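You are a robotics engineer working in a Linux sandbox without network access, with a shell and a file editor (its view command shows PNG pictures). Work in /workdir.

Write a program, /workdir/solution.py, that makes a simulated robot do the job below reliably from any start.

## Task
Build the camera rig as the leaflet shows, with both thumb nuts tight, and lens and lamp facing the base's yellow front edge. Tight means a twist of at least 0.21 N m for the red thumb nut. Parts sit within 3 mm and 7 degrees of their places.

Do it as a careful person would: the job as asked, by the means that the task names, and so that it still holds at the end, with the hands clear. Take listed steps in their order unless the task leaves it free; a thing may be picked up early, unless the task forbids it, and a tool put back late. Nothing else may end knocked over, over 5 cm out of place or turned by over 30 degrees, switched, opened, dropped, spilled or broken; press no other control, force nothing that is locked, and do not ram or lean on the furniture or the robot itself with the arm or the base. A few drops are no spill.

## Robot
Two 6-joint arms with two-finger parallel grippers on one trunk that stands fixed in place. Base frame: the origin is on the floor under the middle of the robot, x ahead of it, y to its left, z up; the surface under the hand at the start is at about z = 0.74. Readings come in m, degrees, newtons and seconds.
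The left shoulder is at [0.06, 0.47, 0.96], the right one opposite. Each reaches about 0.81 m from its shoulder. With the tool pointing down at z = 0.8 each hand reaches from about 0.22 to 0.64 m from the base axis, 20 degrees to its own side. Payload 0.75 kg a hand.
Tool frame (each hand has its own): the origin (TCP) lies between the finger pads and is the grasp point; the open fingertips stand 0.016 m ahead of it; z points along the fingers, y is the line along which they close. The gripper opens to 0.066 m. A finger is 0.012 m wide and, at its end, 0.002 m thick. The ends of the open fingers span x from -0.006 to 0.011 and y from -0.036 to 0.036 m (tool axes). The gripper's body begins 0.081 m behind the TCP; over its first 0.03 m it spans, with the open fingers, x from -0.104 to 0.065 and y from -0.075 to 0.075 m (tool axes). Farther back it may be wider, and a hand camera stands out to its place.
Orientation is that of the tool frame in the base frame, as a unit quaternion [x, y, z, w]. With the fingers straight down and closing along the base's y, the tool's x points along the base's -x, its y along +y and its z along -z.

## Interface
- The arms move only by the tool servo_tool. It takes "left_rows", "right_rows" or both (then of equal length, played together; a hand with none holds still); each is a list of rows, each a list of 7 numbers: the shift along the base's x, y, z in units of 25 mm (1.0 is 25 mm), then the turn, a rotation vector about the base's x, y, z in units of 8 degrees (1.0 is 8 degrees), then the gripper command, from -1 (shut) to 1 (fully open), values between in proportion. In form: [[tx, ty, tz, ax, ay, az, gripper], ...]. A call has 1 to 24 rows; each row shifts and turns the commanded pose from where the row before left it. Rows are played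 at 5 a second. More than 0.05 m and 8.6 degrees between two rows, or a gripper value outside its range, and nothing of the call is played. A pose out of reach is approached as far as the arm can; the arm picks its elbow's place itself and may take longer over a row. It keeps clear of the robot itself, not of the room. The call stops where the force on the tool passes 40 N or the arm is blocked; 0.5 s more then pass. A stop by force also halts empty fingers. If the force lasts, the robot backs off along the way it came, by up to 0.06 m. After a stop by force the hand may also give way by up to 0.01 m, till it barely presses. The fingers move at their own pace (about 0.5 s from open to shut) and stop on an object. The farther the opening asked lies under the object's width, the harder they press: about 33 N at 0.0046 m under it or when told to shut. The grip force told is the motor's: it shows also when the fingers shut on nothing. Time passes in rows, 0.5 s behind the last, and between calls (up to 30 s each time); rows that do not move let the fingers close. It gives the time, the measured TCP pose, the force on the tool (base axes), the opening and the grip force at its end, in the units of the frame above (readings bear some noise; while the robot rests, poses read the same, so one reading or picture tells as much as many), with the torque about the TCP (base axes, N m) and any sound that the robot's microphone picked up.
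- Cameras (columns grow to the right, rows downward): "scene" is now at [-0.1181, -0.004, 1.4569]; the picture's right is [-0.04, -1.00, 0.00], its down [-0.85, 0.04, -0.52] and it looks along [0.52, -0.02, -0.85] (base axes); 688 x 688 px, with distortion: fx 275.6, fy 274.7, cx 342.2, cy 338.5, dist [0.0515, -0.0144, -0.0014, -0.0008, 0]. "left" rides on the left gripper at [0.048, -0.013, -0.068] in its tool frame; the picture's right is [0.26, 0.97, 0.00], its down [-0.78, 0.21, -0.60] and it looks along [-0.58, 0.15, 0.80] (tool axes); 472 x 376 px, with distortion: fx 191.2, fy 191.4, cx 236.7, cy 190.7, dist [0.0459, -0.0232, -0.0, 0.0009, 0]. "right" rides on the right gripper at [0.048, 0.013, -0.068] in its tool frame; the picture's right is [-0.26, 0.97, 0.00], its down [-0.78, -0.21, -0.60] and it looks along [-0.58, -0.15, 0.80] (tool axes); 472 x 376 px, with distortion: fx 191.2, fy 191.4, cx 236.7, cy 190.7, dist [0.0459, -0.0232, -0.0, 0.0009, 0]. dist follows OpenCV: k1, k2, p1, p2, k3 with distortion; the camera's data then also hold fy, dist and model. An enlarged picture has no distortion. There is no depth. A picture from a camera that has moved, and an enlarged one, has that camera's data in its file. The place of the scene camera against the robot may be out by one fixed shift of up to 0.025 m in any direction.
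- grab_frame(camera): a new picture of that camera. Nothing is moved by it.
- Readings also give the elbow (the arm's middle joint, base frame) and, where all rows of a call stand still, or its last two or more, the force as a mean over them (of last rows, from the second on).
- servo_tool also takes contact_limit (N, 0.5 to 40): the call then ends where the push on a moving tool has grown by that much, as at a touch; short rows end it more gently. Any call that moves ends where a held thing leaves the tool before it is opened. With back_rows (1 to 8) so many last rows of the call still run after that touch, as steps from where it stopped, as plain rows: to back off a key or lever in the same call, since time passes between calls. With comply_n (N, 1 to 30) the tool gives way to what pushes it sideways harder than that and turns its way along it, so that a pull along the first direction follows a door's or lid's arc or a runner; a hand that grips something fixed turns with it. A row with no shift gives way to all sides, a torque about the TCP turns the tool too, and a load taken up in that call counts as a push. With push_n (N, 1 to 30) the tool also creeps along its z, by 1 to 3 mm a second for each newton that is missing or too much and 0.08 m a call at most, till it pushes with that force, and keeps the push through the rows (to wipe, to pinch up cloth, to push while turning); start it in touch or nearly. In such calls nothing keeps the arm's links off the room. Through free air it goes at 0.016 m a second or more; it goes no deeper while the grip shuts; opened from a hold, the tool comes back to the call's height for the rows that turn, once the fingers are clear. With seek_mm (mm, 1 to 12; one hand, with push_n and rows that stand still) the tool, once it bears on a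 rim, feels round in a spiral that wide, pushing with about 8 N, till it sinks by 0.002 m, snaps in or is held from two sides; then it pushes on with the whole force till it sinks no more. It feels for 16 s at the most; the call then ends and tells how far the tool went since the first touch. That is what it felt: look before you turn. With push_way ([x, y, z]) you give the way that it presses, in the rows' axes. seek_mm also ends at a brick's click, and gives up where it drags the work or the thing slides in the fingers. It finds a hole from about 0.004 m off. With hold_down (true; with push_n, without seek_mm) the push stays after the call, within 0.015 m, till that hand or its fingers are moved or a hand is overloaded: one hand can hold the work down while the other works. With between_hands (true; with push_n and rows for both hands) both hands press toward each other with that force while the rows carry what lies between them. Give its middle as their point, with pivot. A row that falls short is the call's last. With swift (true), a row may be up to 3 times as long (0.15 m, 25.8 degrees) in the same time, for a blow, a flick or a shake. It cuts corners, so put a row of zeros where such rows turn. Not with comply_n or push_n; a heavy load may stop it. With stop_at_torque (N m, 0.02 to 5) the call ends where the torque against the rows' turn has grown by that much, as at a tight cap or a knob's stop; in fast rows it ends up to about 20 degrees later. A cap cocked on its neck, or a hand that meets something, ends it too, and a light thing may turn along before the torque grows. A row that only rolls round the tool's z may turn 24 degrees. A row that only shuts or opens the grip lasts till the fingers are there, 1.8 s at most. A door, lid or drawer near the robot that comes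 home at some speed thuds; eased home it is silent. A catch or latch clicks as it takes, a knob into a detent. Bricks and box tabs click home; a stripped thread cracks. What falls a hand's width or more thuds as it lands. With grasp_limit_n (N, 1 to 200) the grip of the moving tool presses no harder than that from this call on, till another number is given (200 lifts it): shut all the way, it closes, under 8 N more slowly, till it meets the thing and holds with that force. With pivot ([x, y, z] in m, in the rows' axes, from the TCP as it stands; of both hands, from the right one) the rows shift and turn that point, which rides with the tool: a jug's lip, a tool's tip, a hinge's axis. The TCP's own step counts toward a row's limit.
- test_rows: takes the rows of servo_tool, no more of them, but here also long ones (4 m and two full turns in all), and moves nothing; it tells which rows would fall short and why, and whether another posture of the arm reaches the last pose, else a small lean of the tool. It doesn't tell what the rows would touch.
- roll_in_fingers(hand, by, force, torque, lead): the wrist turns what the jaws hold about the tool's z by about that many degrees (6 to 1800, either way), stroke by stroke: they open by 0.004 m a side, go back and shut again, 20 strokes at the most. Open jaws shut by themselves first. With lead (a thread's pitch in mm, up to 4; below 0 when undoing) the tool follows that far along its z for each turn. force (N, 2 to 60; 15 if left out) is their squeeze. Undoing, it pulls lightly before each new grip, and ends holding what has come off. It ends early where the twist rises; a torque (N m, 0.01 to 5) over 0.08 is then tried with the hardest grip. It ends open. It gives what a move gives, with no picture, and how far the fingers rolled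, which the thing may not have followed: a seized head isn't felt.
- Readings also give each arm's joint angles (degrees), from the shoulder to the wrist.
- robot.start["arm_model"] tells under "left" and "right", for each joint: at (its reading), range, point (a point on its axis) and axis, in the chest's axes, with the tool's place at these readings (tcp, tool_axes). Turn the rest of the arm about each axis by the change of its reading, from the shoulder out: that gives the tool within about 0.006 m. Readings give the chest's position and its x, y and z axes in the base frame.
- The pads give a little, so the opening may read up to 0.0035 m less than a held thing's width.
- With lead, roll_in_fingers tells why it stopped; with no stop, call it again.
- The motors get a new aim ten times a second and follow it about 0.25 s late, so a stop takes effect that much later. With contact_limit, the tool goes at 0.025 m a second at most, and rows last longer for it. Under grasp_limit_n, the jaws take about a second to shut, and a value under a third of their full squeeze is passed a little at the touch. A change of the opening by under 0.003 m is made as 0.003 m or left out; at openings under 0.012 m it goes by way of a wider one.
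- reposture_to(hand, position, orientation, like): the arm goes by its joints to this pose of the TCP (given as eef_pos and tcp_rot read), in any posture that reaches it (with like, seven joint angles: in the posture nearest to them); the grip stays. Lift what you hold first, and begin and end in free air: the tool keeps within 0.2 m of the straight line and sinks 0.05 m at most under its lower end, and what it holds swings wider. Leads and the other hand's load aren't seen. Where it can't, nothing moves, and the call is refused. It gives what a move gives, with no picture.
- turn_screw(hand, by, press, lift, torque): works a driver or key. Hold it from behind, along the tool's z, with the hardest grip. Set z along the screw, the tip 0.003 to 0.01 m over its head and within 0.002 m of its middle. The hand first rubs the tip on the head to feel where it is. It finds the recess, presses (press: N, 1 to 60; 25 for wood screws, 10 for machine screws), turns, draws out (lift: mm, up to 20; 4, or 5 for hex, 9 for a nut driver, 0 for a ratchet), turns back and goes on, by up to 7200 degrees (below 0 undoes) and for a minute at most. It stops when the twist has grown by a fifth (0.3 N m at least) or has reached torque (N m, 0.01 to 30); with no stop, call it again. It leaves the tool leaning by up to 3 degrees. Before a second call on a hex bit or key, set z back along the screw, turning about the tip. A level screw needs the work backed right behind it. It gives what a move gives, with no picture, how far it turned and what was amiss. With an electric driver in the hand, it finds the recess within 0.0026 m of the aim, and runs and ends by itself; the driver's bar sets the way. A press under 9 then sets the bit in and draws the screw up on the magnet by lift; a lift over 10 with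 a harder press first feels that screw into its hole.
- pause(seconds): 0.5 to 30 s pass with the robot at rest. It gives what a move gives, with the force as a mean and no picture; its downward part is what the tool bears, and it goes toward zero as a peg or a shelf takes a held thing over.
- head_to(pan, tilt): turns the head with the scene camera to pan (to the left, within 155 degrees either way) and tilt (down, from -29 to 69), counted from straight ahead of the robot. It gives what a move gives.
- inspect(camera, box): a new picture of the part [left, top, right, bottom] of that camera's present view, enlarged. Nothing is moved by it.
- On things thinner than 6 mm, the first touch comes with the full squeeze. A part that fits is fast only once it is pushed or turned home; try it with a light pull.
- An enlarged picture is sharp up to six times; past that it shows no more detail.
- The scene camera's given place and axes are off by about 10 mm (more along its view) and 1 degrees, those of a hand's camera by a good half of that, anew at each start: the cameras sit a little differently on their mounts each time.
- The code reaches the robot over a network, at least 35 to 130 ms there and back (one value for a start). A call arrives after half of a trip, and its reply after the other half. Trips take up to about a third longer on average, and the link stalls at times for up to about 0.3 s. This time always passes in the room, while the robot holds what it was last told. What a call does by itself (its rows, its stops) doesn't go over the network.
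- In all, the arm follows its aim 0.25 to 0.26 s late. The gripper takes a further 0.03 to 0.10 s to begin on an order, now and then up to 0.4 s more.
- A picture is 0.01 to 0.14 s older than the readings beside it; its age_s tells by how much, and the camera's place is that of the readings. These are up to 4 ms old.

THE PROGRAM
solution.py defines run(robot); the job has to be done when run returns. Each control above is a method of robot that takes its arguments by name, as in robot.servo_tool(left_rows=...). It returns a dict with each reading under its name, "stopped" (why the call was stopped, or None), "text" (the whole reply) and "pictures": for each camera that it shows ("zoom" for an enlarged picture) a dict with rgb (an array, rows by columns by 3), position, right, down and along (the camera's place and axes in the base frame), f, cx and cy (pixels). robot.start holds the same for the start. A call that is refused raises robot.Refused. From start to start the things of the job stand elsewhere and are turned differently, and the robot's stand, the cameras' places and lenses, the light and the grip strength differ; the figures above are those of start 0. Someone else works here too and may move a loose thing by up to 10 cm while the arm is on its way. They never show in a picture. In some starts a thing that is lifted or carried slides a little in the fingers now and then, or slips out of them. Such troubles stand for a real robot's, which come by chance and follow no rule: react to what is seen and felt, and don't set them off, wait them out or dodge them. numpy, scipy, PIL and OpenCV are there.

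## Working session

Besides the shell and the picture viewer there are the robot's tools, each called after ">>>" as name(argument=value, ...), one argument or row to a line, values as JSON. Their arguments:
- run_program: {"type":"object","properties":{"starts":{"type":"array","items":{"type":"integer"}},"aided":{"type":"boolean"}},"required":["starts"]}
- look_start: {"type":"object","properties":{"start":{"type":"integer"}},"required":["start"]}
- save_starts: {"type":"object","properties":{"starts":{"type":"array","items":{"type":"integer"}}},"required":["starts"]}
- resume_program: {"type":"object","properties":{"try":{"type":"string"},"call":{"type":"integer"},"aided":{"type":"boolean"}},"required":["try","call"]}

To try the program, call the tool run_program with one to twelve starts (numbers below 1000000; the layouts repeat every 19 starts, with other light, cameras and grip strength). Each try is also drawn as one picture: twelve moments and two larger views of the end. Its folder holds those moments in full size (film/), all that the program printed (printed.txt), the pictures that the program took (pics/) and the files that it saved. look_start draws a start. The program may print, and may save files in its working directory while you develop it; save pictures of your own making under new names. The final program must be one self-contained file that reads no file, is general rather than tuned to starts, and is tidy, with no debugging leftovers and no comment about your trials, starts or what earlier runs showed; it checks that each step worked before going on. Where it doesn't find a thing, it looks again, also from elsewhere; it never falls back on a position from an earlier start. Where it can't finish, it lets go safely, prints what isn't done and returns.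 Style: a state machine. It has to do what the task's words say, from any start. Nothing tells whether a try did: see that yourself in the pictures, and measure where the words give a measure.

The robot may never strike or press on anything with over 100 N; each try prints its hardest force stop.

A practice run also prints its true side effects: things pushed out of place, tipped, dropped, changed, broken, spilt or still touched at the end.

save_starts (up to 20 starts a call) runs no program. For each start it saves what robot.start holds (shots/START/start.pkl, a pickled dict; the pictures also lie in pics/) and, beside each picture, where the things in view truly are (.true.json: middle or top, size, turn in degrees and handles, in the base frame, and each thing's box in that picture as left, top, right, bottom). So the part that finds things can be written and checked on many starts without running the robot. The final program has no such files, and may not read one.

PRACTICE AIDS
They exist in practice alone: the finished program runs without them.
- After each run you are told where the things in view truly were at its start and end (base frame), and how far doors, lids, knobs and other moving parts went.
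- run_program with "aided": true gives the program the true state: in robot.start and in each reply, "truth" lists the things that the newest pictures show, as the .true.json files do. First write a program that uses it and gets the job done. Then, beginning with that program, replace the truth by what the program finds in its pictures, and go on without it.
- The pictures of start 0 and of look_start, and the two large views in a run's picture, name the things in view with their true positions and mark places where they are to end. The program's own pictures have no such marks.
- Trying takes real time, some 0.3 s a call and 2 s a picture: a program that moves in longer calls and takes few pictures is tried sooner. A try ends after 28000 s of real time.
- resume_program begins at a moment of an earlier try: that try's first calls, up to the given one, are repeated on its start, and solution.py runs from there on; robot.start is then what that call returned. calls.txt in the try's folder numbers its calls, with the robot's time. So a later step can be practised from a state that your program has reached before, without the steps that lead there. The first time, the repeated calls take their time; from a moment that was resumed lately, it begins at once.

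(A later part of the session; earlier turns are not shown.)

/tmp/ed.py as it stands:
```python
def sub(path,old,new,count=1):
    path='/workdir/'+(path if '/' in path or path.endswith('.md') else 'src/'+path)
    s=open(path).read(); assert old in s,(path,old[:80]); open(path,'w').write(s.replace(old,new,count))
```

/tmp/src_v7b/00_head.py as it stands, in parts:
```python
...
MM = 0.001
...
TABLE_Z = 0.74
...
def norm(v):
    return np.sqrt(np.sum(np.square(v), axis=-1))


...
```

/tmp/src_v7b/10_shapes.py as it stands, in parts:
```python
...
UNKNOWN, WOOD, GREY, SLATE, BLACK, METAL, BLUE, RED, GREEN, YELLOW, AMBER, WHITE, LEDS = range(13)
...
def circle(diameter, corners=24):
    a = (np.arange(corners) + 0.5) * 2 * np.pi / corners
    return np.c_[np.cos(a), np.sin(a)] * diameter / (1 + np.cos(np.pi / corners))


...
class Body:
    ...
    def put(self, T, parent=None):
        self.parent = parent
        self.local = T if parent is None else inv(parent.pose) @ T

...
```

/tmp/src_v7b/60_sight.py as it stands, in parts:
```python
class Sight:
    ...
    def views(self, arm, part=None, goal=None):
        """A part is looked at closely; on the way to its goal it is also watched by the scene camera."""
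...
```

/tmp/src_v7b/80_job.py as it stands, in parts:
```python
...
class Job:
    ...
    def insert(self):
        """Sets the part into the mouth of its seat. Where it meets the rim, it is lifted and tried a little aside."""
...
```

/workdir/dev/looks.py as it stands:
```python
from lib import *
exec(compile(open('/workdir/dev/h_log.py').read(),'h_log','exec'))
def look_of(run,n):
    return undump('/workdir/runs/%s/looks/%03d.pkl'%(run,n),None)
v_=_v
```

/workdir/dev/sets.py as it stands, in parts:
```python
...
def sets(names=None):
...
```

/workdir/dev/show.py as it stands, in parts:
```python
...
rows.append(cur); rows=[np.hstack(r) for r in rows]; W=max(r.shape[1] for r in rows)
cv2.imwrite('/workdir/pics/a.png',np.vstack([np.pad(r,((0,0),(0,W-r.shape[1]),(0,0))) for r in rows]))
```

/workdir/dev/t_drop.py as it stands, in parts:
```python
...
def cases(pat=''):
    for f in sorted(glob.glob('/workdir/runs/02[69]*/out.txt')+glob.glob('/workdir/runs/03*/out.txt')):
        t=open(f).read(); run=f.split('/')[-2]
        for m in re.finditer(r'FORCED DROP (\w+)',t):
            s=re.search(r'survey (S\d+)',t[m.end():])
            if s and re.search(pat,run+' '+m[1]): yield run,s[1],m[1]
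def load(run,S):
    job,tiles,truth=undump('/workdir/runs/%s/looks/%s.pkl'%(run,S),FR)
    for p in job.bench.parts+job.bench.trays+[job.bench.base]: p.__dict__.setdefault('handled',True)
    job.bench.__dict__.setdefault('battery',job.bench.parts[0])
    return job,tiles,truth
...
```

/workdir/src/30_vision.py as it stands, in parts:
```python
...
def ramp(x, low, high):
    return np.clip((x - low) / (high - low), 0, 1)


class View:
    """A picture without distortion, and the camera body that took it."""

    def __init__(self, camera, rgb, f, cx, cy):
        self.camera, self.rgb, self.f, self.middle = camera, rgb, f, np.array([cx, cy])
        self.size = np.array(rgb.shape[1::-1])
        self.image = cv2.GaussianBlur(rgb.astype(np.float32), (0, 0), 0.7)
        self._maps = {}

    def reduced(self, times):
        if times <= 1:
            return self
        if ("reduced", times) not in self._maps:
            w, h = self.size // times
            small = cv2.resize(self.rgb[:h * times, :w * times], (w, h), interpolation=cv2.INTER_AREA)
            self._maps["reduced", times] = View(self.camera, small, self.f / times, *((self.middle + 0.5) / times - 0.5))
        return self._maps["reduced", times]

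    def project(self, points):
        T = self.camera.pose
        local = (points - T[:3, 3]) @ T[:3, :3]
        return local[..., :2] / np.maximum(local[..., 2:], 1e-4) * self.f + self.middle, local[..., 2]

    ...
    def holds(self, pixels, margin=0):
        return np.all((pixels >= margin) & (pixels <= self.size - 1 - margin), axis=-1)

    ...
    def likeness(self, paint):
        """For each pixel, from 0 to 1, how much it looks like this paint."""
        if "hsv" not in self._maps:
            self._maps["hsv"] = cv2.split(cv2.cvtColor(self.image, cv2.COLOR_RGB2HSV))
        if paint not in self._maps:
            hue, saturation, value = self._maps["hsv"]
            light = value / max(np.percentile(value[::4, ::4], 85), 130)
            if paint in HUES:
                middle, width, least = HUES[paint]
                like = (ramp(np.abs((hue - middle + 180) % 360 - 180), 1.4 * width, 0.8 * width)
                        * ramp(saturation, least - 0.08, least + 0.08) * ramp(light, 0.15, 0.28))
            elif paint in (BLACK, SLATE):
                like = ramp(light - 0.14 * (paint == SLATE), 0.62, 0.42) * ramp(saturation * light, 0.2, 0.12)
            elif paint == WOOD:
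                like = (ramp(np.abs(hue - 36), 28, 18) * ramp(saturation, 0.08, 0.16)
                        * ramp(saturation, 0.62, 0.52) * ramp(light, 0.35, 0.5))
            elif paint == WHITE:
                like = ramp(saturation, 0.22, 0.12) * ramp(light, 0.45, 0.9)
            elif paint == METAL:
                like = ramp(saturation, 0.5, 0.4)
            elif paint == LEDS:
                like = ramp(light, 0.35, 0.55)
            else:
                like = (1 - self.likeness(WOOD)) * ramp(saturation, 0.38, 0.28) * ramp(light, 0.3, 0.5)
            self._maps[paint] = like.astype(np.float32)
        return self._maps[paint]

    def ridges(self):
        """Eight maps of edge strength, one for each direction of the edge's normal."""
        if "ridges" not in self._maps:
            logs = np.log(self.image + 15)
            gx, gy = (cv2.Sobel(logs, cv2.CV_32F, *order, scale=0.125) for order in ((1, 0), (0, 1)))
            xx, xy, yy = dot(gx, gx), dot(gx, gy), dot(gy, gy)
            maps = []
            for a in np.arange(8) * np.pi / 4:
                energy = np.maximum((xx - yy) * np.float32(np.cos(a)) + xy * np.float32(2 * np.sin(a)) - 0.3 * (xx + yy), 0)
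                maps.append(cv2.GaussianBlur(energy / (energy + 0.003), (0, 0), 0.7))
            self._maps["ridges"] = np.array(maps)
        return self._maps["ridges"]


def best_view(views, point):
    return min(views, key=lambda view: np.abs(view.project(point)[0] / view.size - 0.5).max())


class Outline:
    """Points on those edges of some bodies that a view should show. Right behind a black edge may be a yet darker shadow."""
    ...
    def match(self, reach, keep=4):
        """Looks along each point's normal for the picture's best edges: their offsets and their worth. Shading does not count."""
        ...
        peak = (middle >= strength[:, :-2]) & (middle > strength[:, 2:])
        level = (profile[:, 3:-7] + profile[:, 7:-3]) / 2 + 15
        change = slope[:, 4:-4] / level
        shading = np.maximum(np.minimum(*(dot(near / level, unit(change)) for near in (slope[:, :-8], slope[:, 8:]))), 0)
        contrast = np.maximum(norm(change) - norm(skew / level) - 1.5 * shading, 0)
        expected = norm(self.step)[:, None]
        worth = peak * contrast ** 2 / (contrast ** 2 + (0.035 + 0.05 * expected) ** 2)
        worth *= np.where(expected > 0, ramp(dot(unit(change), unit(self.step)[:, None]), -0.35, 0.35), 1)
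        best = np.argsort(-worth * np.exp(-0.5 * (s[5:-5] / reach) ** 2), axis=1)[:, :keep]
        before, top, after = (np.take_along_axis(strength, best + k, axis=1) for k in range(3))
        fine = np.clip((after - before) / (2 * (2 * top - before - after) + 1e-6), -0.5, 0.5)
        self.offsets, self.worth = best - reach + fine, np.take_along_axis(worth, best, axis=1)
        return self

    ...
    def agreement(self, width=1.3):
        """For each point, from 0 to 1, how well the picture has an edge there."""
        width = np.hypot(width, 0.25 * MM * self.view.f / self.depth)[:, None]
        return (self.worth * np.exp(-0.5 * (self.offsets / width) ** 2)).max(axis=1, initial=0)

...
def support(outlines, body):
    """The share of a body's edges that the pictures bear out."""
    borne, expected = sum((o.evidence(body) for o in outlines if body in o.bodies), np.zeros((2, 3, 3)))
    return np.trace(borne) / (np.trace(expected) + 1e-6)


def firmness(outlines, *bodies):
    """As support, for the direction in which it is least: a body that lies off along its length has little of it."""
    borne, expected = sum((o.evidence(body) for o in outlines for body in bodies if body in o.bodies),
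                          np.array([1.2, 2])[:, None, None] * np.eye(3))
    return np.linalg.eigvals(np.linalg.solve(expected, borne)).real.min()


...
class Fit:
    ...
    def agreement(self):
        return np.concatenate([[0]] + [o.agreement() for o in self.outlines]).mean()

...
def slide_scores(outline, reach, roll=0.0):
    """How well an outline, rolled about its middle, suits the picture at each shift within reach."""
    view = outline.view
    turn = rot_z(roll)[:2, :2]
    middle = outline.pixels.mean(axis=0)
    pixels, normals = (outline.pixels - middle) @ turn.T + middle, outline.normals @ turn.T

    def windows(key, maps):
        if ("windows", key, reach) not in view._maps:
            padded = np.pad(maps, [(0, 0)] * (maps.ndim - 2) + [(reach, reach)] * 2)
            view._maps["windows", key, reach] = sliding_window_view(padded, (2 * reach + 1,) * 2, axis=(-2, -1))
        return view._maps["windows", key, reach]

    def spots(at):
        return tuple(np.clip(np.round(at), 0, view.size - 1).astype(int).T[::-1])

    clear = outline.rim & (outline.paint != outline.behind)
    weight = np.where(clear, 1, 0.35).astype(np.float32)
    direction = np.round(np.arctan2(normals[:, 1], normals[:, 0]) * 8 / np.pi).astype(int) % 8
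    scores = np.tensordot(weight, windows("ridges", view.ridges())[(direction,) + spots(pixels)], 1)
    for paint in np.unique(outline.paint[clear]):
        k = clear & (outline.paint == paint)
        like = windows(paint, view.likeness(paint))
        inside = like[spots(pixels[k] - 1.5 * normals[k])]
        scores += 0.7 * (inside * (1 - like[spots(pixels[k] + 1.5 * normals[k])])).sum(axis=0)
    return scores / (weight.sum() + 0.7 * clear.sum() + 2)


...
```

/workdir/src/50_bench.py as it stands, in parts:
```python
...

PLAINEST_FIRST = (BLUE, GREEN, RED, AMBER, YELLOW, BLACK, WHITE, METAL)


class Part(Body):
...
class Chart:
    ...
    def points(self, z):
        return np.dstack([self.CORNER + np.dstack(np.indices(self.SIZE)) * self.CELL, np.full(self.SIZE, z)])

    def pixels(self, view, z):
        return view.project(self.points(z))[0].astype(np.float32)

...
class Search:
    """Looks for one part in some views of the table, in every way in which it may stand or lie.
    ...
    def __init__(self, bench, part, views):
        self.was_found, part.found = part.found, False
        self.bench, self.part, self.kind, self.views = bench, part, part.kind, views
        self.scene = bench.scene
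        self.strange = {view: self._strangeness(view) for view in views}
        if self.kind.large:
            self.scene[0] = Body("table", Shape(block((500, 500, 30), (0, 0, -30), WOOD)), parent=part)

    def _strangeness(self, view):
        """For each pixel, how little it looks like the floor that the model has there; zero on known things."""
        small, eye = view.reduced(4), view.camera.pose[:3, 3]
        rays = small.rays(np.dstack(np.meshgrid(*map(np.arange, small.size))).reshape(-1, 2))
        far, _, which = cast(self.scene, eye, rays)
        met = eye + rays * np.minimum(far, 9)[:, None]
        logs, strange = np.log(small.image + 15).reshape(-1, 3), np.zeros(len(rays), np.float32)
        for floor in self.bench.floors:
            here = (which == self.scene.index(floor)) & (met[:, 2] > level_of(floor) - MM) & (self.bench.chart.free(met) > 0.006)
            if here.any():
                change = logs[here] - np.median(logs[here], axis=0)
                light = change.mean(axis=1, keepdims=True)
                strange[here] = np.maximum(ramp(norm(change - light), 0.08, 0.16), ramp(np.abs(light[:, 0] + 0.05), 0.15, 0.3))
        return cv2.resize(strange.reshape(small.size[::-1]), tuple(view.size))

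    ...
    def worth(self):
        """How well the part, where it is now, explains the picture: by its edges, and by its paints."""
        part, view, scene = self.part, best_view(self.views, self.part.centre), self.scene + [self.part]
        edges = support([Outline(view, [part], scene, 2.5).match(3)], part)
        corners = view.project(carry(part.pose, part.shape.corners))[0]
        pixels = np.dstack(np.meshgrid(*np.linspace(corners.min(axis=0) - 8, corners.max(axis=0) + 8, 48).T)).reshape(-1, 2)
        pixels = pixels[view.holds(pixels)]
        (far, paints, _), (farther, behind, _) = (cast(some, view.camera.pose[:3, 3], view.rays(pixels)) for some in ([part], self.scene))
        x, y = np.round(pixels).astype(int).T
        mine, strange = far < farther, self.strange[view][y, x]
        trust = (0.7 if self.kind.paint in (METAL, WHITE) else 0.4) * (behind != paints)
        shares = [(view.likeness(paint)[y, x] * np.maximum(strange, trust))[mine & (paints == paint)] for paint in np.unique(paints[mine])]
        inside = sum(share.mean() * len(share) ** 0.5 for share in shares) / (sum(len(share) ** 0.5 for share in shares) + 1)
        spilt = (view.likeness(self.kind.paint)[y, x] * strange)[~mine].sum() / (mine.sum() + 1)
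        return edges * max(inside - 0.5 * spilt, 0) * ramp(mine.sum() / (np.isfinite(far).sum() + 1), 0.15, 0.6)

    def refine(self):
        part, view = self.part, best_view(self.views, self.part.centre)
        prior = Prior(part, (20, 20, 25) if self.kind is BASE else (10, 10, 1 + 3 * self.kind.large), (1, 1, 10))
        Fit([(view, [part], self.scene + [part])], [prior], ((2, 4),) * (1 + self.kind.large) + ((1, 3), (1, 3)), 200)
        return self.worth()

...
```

```bash
cd /workdir/dev && cat > t_dropv.py <<'EOF'
"""pictures of the search's best and of the nearest-to-truth candidates"""
from t_drop import *
rows=[]
def crop(view,part,scene,c,txt,size=70):
    px=view.project(c)[0]; im=np.ascontiguousarray(view.rgb[...,::-1]); k=330/(2*size)
    M=np.array([[k,0,165-k*px[0]],[0,k,165-k*px[1]]]); im=cv2.warpAffine(im,M,(330,330),flags=cv2.INTER_CUBIC)
    if part is not None:
        o=Outline(view,[part],scene,2.5).match(3)
        for p,a in zip(o.pixels,o.agreement()): cv2.circle(im,tuple((M@np.r_[p,1]).round().astype(int)),1,(0,255,0) if a>.4 else (0,0,255),-1)
    cv2.putText(im,txt,(3,14),0,.45,(255,0,255),1); return im
def parts_of(se):
    part,view=se.part,best_view(se.views,se.part.centre)
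    return support([Outline(view,[part],se.scene+[part],2.5).match(3)],part)
for run,S,name in cases(sys.argv[1]):
    job,tiles,truth=load(run,S); B=job.bench; part=job.part
    if part.found: continue
    tb=[t for t in truth if 'base' in t['name']][0]; sh=B.base.centre-tb['centre']
    ts=[t for t in truth if t['name']==_NAMES[name] and not any(p is not part and p.kind is part.kind and norm(p.centre-sh-t['centre'])<.015 for p in B.parts)]
    if not ts: continue
    c=ts[0]['centre']+sh; se=Search(B,part,tiles); log=[]; rf=se.refine
    def refine(): w=rf(); log.append((w,norm(part.centre-c)/MM,part.pose)); return w
    se.refine=refine; w=se.run(); row=[]
    v=best_view(tiles,c); row.append(crop(v,None,None,c,'%s %s tilt %d'%(run[4:],name,ts[0]['tilt'])))
    near=[l for l in log if l[1]<10] or [min(log,key=lambda l:l[1])]
    for l in [max(near,key=lambda l:l[0]),max(log,key=lambda l:l[0])]:
        part.put(l[2]); v=best_view(tiles,part.centre); row.append(crop(v,part,se.scene+[part],part.centre,'w %.2f e %.2f err %.0f'%(l[0],parts_of(se),l[1])))
    row.append(crop(v,None,None,part.centre,''))
    rows.append(np.hstack(row))
cv2.imwrite('/workdir/pics/a.png',np.vstack(rows))
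EOF
timeout 550 python3 t_dropv.py 'start90 (post|cradle|mic)|start86 post'
```

```text
Traceback (most recent call last):
  File "/workdir/dev/t_dropv.py", line 18, in <module>
    ts=[t for t in truth if t['name']==_NAMES[name] and not any(p is not part and p.kind is part.kind and norm(p.centre-sh-t['centre'])<.015 for p in B.parts)]
                                       ^^^^^^
NameError: name '_NAMES' is not defined
```

View /workdir/pics/a.png

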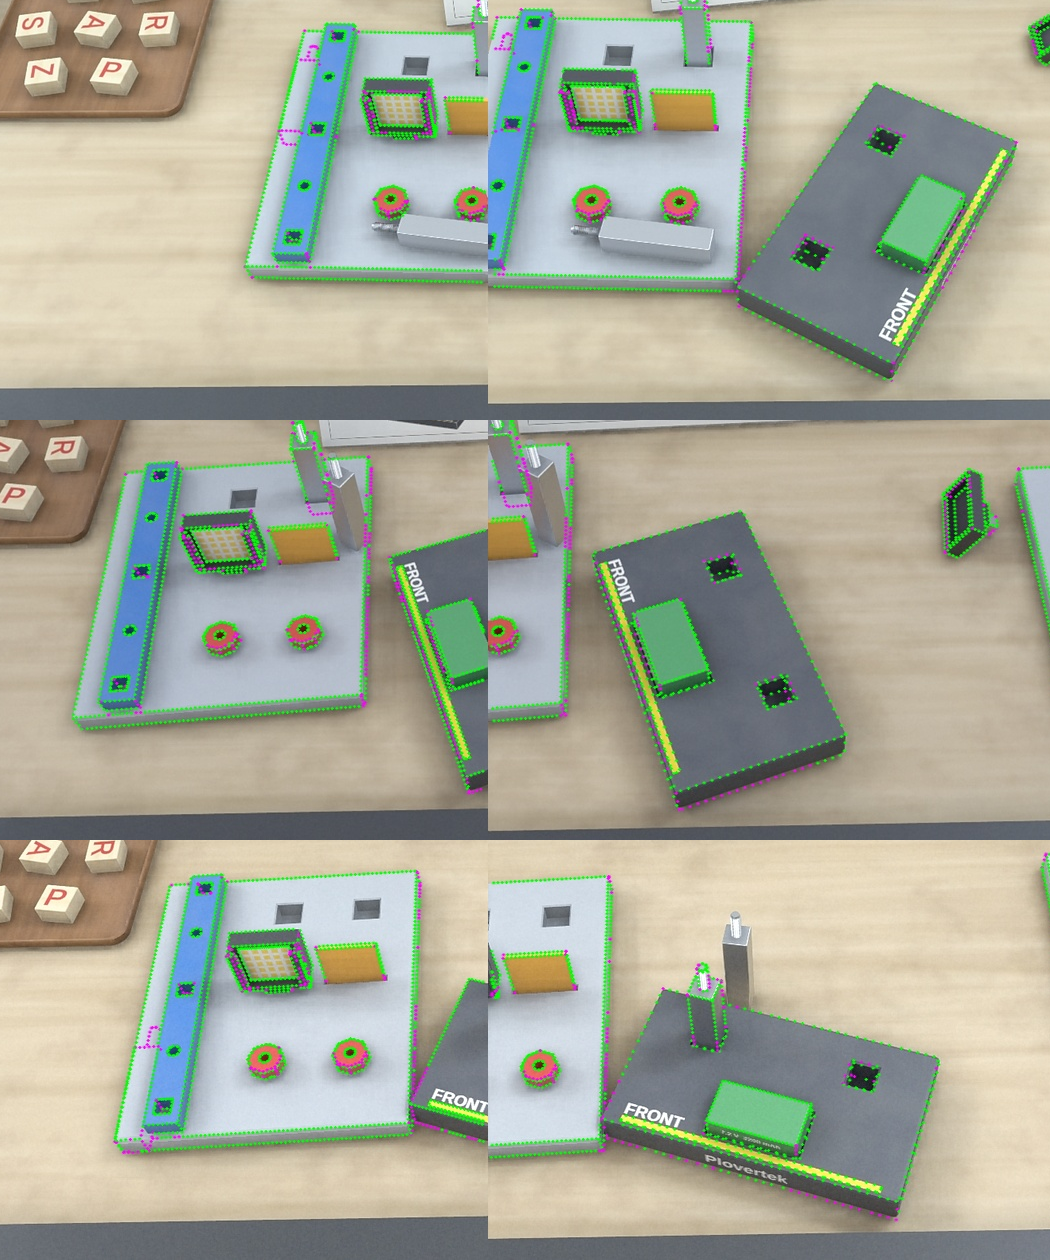

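```bash
cd /workdir/dev && sed -i 's/^from t_drop import \*/from t_drop import *\nfrom looks import _NAMES/' t_dropv.py && timeout 550 python3 t_dropv.py 'start90 (post|cradle|mic)|start86 post' && echo ok
```

```text
ok
```

View /workdir/pics/a.png

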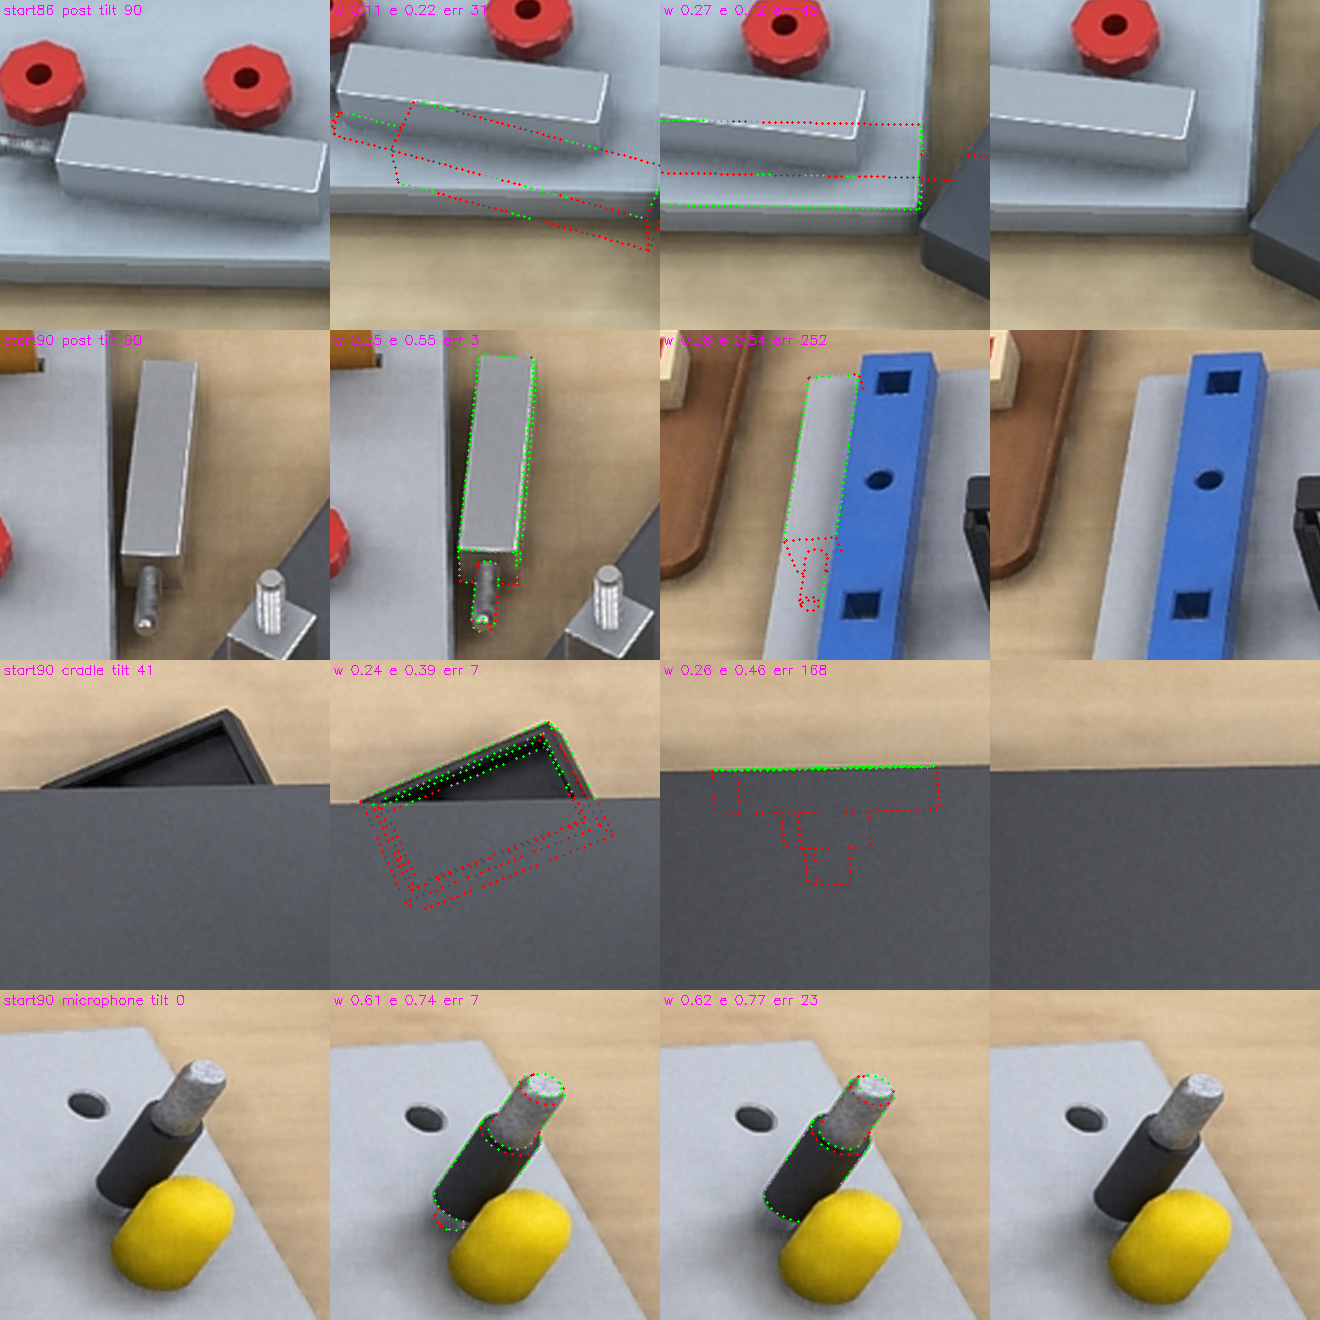

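```bash
cd /workdir && cat > /tmp/e1.py <<'EOF'
import sys; sys.path.insert(0,'/tmp')
from ed import sub
sub('30_vision.py','''            elif paint == METAL:
                like = ramp(saturation, 0.5, 0.4)
''','')
sub('30_vision.py','''    """A picture without distortion, and the camera body that took it."""

    def __init__(self, camera, rgb, f, cx, cy):
        self.camera, self.rgb, self.f, self.middle = camera, rgb, f, np.array([cx, cy])
        self.size = np.array(rgb.shape[1::-1])
''','''    """A picture without distortion, and the camera body that took it. Its edges count only where heeded says so."""

    def __init__(self, camera, rgb, f, cx, cy, heeded=None):
        self.camera, self.rgb, self.f, self.middle = camera, rgb, f, np.array([cx, cy])
        self.size = np.array(rgb.shape[1::-1])
        self.heeded = np.ones(rgb.shape[:2], np.float32) if heeded is None else heeded
''')
sub('30_vision.py','''            small = cv2.resize(self.rgb[:h * times, :w * times], (w, h), interpolation=cv2.INTER_AREA)
            self._maps["reduced", times] = View(self.camera, small, self.f / times, *((self.middle + 0.5) / times - 0.5))
''','''            rgb, heeded = (cv2.resize(full[:h * times, :w * times], (w, h), interpolation=cv2.INTER_AREA) for full in (self.rgb, self.heeded))
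            self._maps["reduced", times] = View(self.camera, rgb, self.f / times, *((self.middle + 0.5) / times - 0.5), heeded)
''')
sub('30_vision.py','''                maps.append(cv2.GaussianBlur(energy / (energy + 0.003), (0, 0), 0.7))
''','''                maps.append(cv2.GaussianBlur(energy / (energy + 0.003), (0, 0), 0.7) * self.heeded)
''')
sub('30_vision.py','''        best = np.argsort(-worth * np.exp(''','''        worth *= cv2.remap(self.view.heeded, line[:, 5:-5].astype(np.float32), None, cv2.INTER_NEAREST, borderMode=cv2.BORDER_REPLICATE)
        best = np.argsort(-worth * np.exp(''')
sub('30_vision.py','''        inside = like[spots(pixels[k] - 1.5 * normals[k])]
''','''        inside = like[spots(pixels[k] - 1.5 * normals[k])] * windows("heeded", view.heeded)[spots(pixels[k])]
''')
sub('50_bench.py','''        self.bench, self.part, self.kind, self.views = bench, part, part.kind, views
        self.scene = bench.scene
        self.strange = {view: self._strangeness(view) for view in views}
''','''        self.bench, self.part, self.kind, self.scene = bench, part, part.kind, bench.scene
        self.views = views if self.kind.large else [self._less_known(view) for view in views]
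        self.strange = {view: self._strangeness(view) for view in self.views}
''')
sub('50_bench.py','''    def _strangeness(self, view):
''','''    def _less_known(self, view):
        """The view without the edges that the known things and the table's rim account for."""
        chart, heeded = self.bench.chart, np.ones_like(view.heeded)
        rim = chart.points(TABLE_Z)[np.abs(chart.from_edge) < 1.5 * chart.CELL]
        for pixel in np.r_[Outline(view, self.bench.things, self.scene, 2.5, 900).pixels, view.project(rim)[0]]:
            if view.holds(pixel):
                cv2.circle(heeded, np.round(pixel).astype(int), 2, 0.2, -1)
        return View(view.camera, view.rgb, view.f, *view.middle, heeded)

    def _strangeness(self, view):
''')
sub('50_bench.py','''        shares = [(view.likeness(paint)[y, x] * np.maximum(strange, trust))[mine & (paints == paint)] for paint in np.unique(paints[mine])]
''','''        likes = {paint: np.max([view.likeness(each)[y, x] for each in MIRRORED.get(paint, [paint])], axis=0) for paint in np.unique(paints[mine])}
        shares = [(like * np.maximum(strange, trust))[mine & (paints == paint)] for paint, like in likes.items()]
''')
sub('50_bench.py','''PLAINEST_FIRST = (BLUE, GREEN, RED, AMBER, YELLOW, BLACK, WHITE, METAL)
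''','''PLAINEST_FIRST = (BLUE, GREEN, RED, AMBER, YELLOW, BLACK, WHITE, METAL)
MIRRORED = {METAL: (METAL, WOOD, SLATE)}
''')
EOF
python3 /tmp/e1.py; ./build.sh; cd dev; sed -i 's/v=best_view(tiles,part.centre); row/v=best_view(se.views,part.centre); row/' t_dropv.py; (timeout 550 python3 t_drop.py 'post|nut|battery|mic' > /tmp/d1.txt 2>&1 &) ; timeout 550 python3 t_drop.py 'bar|lamp|cradle|filter|camera|wind' > /tmp/d2.txt 2>&1; sleep 20; cat /tmp/d1.txt /tmp/d2.txt | cut -c1-130
```

```text
2458 solution.py
start70 battery tilt 0 best 0.60 err 3 near: 0.60/3/179 0.60/3/179 0.39/8/90 n 9 spot 0 18
start70 nut tilt 0 best 0.63 err 1 near: 0.48/1/0 0.55/1/0 0.57/1/0 n 8 spot 0 0
start70 nut tilt 0 best 0.82 err 2 near: 0.72/2/0 0.75/2/0 0.68/2/0 n 8 spot 0 3
start70 microphone tilt 90 best 0.54 err 0 near: 0.54/0/90 0.53/1/90 0.09/9/90 n 13 spot 0 14
start71 battery tilt 0 best 0.50 err 1 near: 0.49/1/179 0.50/1/180 0.10/14/90 n 9 spot 0 16
start71 nut tilt 0 best 0.83 err 2 near: 0.75/2/0 0.74/2/0 0.64/2/0 n 8 spot 0 2
start72 post tilt 0 best 0.58 err 2 near: 0.53/2/0 0.53/2/0 0.53/2/0 n 15 spot 1 12
start72 post tilt 0 best 0.55 err 1 near: 0.50/1/0 0.50/1/0 0.50/1/0 n 24 spot 4 2
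start73 battery tilt 0 best 0.70 err 7 near: 0.70/6/180 0.70/6/180 0.70/6/180 n 9 spot 0 11
start73 post tilt 0 best 0.67 err 6 near: 0.48/6/0 0.03/76/0 0.01/187/0 n 8 spot 1 9
start73 microphone tilt 90 best 0.58 err 9 near: 0.16/4/90 0.58/9/90 0.57/9/90 n 13 spot 0 13
start86 post tilt 90 best 0.33 err 2 near: 0.33/2/90 0.28/3/90 0.17/4/90 n 328 spot 1 20
start87 battery tilt 8 best 0.15 err 6 near: 0.10/5/179 0.09/5/179 0.09/5/179 n 33 spot 2 16
start87 post tilt 0 best 0.44 err 6 near: 0.38/6/0 0.40/6/0 0.38/6/0 n 24 spot 1 8
start88 battery tilt 0 best 0.60 err 1 near: 0.32/1/180 0.60/1/179 0.22/2/179 n 9 spot 0 20
start88 nut tilt 0 best 0.86 err 5 near: 0.64/4/180 0.68/5/180 0.70/5/180 n 8 spot 0 6
start88 nut tilt 0 best 0.84 err 5 near: 0.61/5/180 0.68/5/180 0.66/5/180 n 8 spot 0 5
start89 battery tilt 0 best 0.34 err 2 near: 0.29/2/1 0.08/10/179 0.08/10/180 n 41 spot 3 23
start89 post tilt 0 best 0.53 err 1 near: 0.48/1/0 0.48/1/0 0.45/2/1 n 16 spot 0 13
start90 battery tilt 0 best 0.67 err 314 near: 0.26/312/89 0.67/314/180 0.67/314/180 n 9 spot 7 273
start90 post tilt 90 best 0.49 err 3 near: 0.49/3/90 0.30/3/90 0.17/47/0 n 16 spot 0 10
start90 nut tilt 0 best 0.82 err 3 near: 0.51/1/180 0.66/1/180 0.67/1/180 n 8 spot 0 1
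start90 microphone tilt 0 best 0.65 err 23 near: 0.59/7/0 0.37/12/179 0.60/23/0 n 13 spot 3 4
start91 battery tilt 0 best 0.65 err 1 near: 0.65/1/179 0.65/1/179 0.28/8/90 n 9 spot 1 17
start91 nut tilt 0 best 0.58 err 1 near: 0.49/1/0 0.49/1/0 0.52/1/0 n 8 spot 7 4
start91 microphone tilt 90 best 0.62 err 1 near: 0.62/1/90 0.62/1/90 0.11/2/90 n 13 spot 9 14
start70 bar tilt 0 best 0.82 err 3 near: 0.22/2/0 0.74/3/0 0.23/10/90 n 9 spot 0 33
start70 lamp tilt 90 best 0.63 err 1 near: 0.62/1/90 0.63/1/90 0.34/2/90 n 13 spot 0 16
start70 cradle tilt 41 best 0.62 err 1 near: 0.62/1/41 0.62/1/41 0.62/1/41 n 13 spot 0 11
start70 camera tilt 81 best 0.35 err 1 near: 0.13/1/90 0.35/1/83 0.35/1/83 n 321 spot 5 16
start70 windscreen tilt 0 best 0.87 err 1 near: 0.79/1/0 0.67/4/90 0.67/4/90 n 8 spot 0 5
start71 bar tilt 0 best 0.77 err 2 near: 0.70/2/0 0.20/7/91 0.06/16/1 n 9 spot 0 25
start71 lamp tilt 40 best 0.57 err 2 near: 0.57/2/40 0.53/2/40 0.38/6/90 n 13 spot 0 3
start71 cradle tilt 61 best 0.65 err 2 near: 0.65/2/61 0.65/2/61 0.23/15/42 n 13 spot 0 8
start71 filter tilt 90 best 0.61 err 1 near: 0.59/1/90 0.61/1/90 0.48/8/90 n 11 spot 5 15
start71 windscreen tilt 0 best 0.90 err 4 near: 0.82/4/0 0.76/6/90 0.76/6/90 n 8 spot 1 11
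start72 bar tilt 149 best 0.42 err 8 near: 0.19/6/90 0.20/6/90 0.19/6/89 n 57 spot 0 5
start73 lamp tilt 0 best 0.93 err 7 near: 0.66/7/0 0.17/17/1 0.01/231/0 n 5 spot 1 6
start73 cradle tilt 61 best 0.58 err 11 near: 0.13/7/1 0.58/11/61 0.25/12/42 n 13 spot 0 6
start73 filter tilt 90 best 0.71 err 6 near: 0.71/6/90 0.71/6/90 0.25/17/1 n 11 spot 0 10
start88 lamp tilt 90 best 0.64 err 8 near: 0.64/8/90 0.22/12/1 0.16/13/1 n 13 spot 2 16
start88 cradle tilt 40 best 0.78 err 392 near: 0.00/94/1 0.00/306/0 0.00/365/1 n 13 spot 39 171
start90 bar tilt 12 best 0.44 err 15 near: 0.25/8/91 0.01/8/90 0.40/15/4 n 9 spot 0 22
start90 cradle tilt 41 best 0.26 err 168 near: 0.13/2/0 0.11/3/0 0.11/3/0 n 325 spot 0 16
start90 windscreen tilt 0 best 0.88 err 6 near: 0.80/6/0 0.67/6/180 0.76/7/90 n 8 spot 2 7
start91 filter tilt 90 best 0.61 err 1 near: 0.58/1/90 0.61/1/90 0.27/8/90 n 11 spot 1 9
start91 windscreen tilt 90 best 0.72 err 2 near: 0.72/3/90 0.70/3/90 0.71/3/90 n 8 spot 0 5
```

```bash
cd /workdir/dev && cat > t1.py <<'EOF'
from t_drop import *
for run,S,name in cases('start90 cradle'):
    job,tiles,truth=load(run,S); se=Search(job.bench,job.part,tiles)
    ims=[(v.rgb[...,::-1]*(0.4+0.6*v.heeded[...,None])+np.array([0,0,80])*(v.heeded[...,None]<.5)).clip(0,255).astype('uint8') for v in se.views[:2]]
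    cv2.imwrite('/workdir/pics/a.png',np.hstack(ims))
EOF
python3 t1.py
```

```text
(no output)
```

View /workdir/pics/a.png

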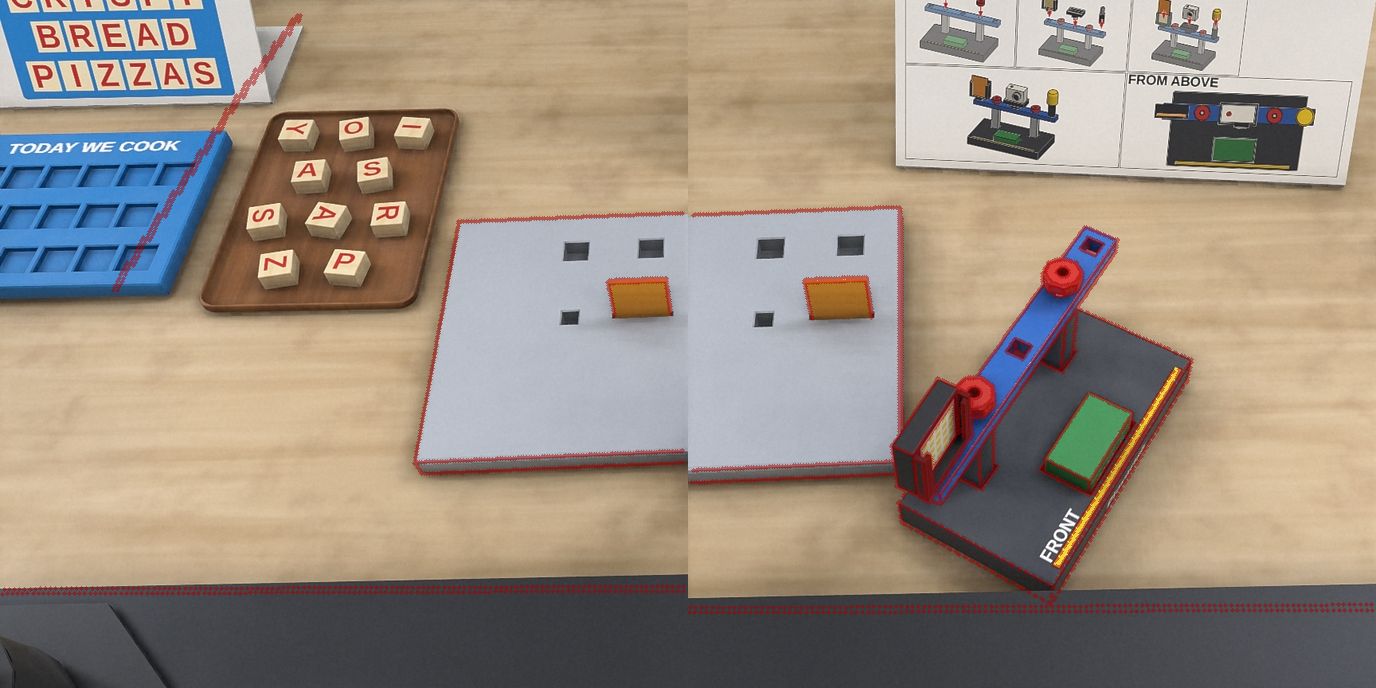

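```bash
cd /workdir && cat > /tmp/e1.py <<'EOF'
import sys; sys.path.insert(0,'/tmp')
from ed import sub
sub('50_bench.py','''        """The view without the edges that the known things and the table's rim account for."""
        chart, heeded = self.bench.chart, np.ones_like(view.heeded)
        rim = chart.points(TABLE_Z)[np.abs(chart.from_edge) < 1.5 * chart.CELL]
        for pixel in np.r_[Outline(view, self.bench.things, self.scene, 2.5, 900).pixels, view.project(rim)[0]]:
            if view.holds(pixel):
                cv2.circle(heeded, np.round(pixel).astype(int), 2, 0.2, -1)
''','''        """The view with little heed to the edges that the known things account for."""
        heeded = np.ones_like(view.heeded)
        for pixel in Outline(view, self.bench.things, self.scene, 2.5, 900).pixels:
            cv2.circle(heeded, np.round(pixel).astype(int).tolist(), 2, 0.3, -1)
''')
sub('50_bench.py','''        part, view, scene = self.part, best_view(self.views, self.part.centre), self.scene + [self.part]
        edges = support([Outline(view, [part], scene, 2.5).match(3)], part)
''','''        part, view = self.part, best_view(self.views, self.part.centre)
        outlines = [Outline(view, [part], self.scene + [part], 2.5).match(3)]
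        edges = min(support(outlines, part), np.inf if self.kind.large else 2 * firmness(outlines, part))
''')
EOF
python3 /tmp/e1.py; ./build.sh; cd dev; cat t_survey.py | head -40; cp /tmp/d1.txt /tmp/d1o.txt; cp /tmp/d2.txt /tmp/d2o.txt; (timeout 550 python3 t_drop.py 'post|nut|battery|mic' > /tmp/d1.txt 2>&1 &) ; timeout 550 python3 t_drop.py 'bar|lamp|cradle|filter|camera|wind' > /tmp/d2.txt 2>&1; sleep 20; paste <(cat /tmp/d1.txt /tmp/d2.txt | cut -d' ' -f1-8) <(cat /tmp/d1o.txt /tmp/d2o.txt | cut -d' ' -f6,8) | awk '{d=$6-$9; if (d>0.04||d<-0.04||$6<0.42) print}'
```

```text
2457 solution.py
from sets import *
from t_find import report
run0=Search.run
for r,head,V,truth in sets(sys.argv[1:]):
    B=Bench({}); S=Sight(Cams(head,V),B); t0=time.time(); W=[]
    def run(s): w=run0(s); W.append((s.part.name[:3],w,len(s.part.rivals))); return w
    Search.run=run; S.survey(); t1=time.time()
    f=[firmness(S._fit_things(V[1:],[p],4).outlines,p) for p in [B.base]+B.trays]
    print(r[4:],'%.0fs'%(t1-t0),v_(f,2),' '.join('%s%d'%(n,w*100) for n,w,k in W if w<0.42),[p.name for p in B.parts+B.trays if not p.found],report(B,dict(truth=truth)),flush=True)
start86 post tilt 90 best 0.33 err 2	0.33 2
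start87 battery tilt 8 best 0.16 err 6	0.15 6
start89 battery tilt 0 best 0.36 err 2	0.34 2
start70 camera tilt 81 best 0.35 err 1	0.35 1
start90 cradle tilt 41 best 0.24 err 7	0.26 168
```

```bash
cd /workdir/dev && python3 - <<'EOF'
import sets
print([r for r,*_ in sets.sets([])])
EOF
```

```text
['008_start0', '008_start3', '010_start20', '010_start21', '010_start22', '010_start25', '010_start26', '010_start27', '010_start29', '010_start31', '010_start33', '010_start34', '010_start35', '010_start37', '018_start38', '018_start39', '019_start42', '019_start43', '019_start47', '019_start49', '019_start51', '019_start55', '020_start57', '020_start58', '020_start59', '023_start60', '023_start61', '023_start62', '023_start63', '024_start64', '024_start65', '024_start66', '024_start67', '024_start68', '024_start69', '026_start70', '026_start71', '026_start72', '026_start73', '027_start74', '027_start75', '027_start76', '027_start77', '028_start78', '028_start79', '028_start80', '028_start81', '028_start82', '028_start83', '028_start84', '028_start85', '029_start86', '029_start87', '029_start88', '029_start89', '029_start90', '029_start91']
```

```bash
cd /workdir/dev && A=$(for i in 20 21 22 25 26 27 29 31 33 34 35 37 38 39 42 43 47 49 51 55 57 58 59 60 61 62 63; do echo -n "start$i "; done); B=$(for i in $(seq 64 91); do echo -n "start$i "; done); (python3 t_survey.py $A > /tmp/s1.txt 2>&1 &); (python3 t_survey.py $B > /tmp/s2.txt 2>&1 &) ; sleep 570; wc -l /tmp/s1.txt /tmp/s2.txt
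```

```text
  27 /tmp/s1.txt
  28 /tmp/s2.txt
  55 total
```

```bash
cd /workdir/dev; cat /tmp/s1.txt /tmp/s2.txt | cut -c1-170
```

```text
start20 10s [0.58 0.72 0.55] tra38 tra34 [] 
start21 9s [0.66 0.65 0.58] tra29 [] 
start22 10s [0.57 0.66 0.39] tra28 [] 
start25 11s [0.68 0.71 0.62] tra39 tra31 [] 
start26 10s [0.66 0.68 0.60] tra41 tra37 [] 
start27 9s [0.69 0.71 0.62] tra33 [] 
start29 10s [0.58 0.69 0.66] tra38 [] 
start31 10s [0.68 0.68 0.67] tra31 [] 
start33 9s [0.66 0.68 0.66] tra38 tra38 [] 
start34 8s [0.66 0.74 0.67] tra40 tra35 [] 
start35 9s [0.66 0.68 0.67] tra41 tra33 [] 
start37 10s [0.58 0.66 0.59] tra34 [] 
start38 10s [0.59 0.69 0.66] tra27 [] 
start39 11s [0.56 0.70 0.64] tra33 tra33 [] 
start42 9s [0.58 0.69 0.63] tra27 [] 
start43 8s [0.56 0.67 0.68] tra34 tra28 [] 
start47 9s [0.68 0.66 0.66] tra31 tra19 [] 
start49 11s [0.58 0.71 0.68] tra40 tra30 [] 
start51 10s [0.70 0.70 0.71] tra34 [] 
start55 11s [0.72 0.67 0.67] tra35 tra32 [] 
start57 10s [0.61 0.70 0.69] tra30 [] 
start58 11s [0.56 0.71 0.45] tra37 tra33 []  !post [  0. -69.   0.] t0/0 y0 !nut [  0. -67.   0.] t0/0 y0
start59 10s [0.64 0.66 0.64] tra26 [] 
start60 11s [0.58 0.69 0.52] tra30 [] 
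start61 10s [0.57 0.67 0.60] tra39 tra28 [] 
start62 9s [0.53 0.69 0.70] tra34 tra29 [] 
start63 11s [0.65 0.70 0.50] tra38 tra33 [] 
start64 10s [0.67 0.67 0.51] tra41 tra35 [] 
start65 9s [0.67 0.71 0.66] tra32 [] 
start66 9s [0.69 0.67 0.68] tra28 [] 
start67 11s [0.58 0.70 0.60] tra38 tra34 [] 
start68 10s [0.61 0.74 0.70] tra33 [] 
start69 8s [0.67 0.70 0.68] tra33 [] 
start70 9s [0.69 0.70 0.69] tra38 tra32 [] 
start71 12s [0.68 0.66 0.67] tra35 tra34 [] 
start72 9s [0.64 0.74 0.62] tra39 tra32 [] 
start73 8s [0.66 0.68 0.66] tra38 tra34 [] 
start74 8s [0.69 0.66 0.59] tra38 tra31 [] 
start75 10s [0.58 0.67 0.54] tra33 [] 
start76 9s [0.59 0.69 0.68] tra30 [] 
start77 11s [0.57 0.71 0.62] tra34 tra34 []  !post [ 0.  1.  0.] t0/0 y4
start78 9s [0.65 0.64 0.64] tra29 [] 
start79 10s [0.59 0.71 0.64] tra31 [] 
start80 8s [0.58 0.69 0.65] tra29 [] 
start81 26s [0.56 0.70 0.72] tra33 tra26 bat37 cam38 [] 
start82 10s [0.66 0.71 0.63] tra37 [] 
start83 9s [0.68 0.67 0.53] tra34 [] 
start84 11s [0.68 0.72 0.68] tra32 [] 
start85 10s [0.72 0.70 0.71] tra30 [] 
start86 11s [0.56 0.71 0.58] tra39 tra38 [] 
start87 9s [0.58 0.71 0.66] tra31 [] 
start88 9s [0.66 0.71 0.70] tra34 [] 
start89 9s [0.70 0.69 0.69] tra32 [] 
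start90 10s [0.67 0.67 0.62] tra37 tra35 []  !post [-0.  1.  0.] t0/0 y4
start91 9s [0.63 0.71 0.54] tra38 tra33 [] 
```

```bash
cd /workdir && rm -rf /tmp/src_v8 && cp -r src /tmp/src_v8; grep -n -i "lamp" runs/029_start91/out.txt | cut -c1-190 | head -70
```

```text
286:[686 #456] pick lamp left w16 c0.2 14>15
296:FORCED DROP lamp f=0.98 at [498 73 910]
310:  recapture lamp rivals 0+36 moved 0.0 (1.5s)
312:the lamp is not in its seat
318:[757 #503] pick lamp left w50 c3.2 30>30 via [50 35 79]
341:[806 #539] pick lamp left w24 c2.1 0>0 via [50 35 79]
363:[844 #572] pick lamp left w24 c2.1 0>0 via [50 35 79]
383:[875 #601] pick lamp left w24 c2.1 0>0 via [50 35 79]
402:[914 #627] pick lamp left w50 c2.2 0>0 via [50 35 79]
422:[954 #656] pick lamp left w16 c5.0 59^>30
821:VERDICT base [0.361, 0.09, 0.755] -178.0 | batt[-0.1 0.2 0.0] y0 t0 | post[0.0 -0.8 -0.5] y89 t0 | post[0.1 -0.1 -0.5] y90 t0 | bar[-1.0 -0.9 0.0] y0 t0 | nut[0.0 -0.8 7.5] y162 t0 | lam
```

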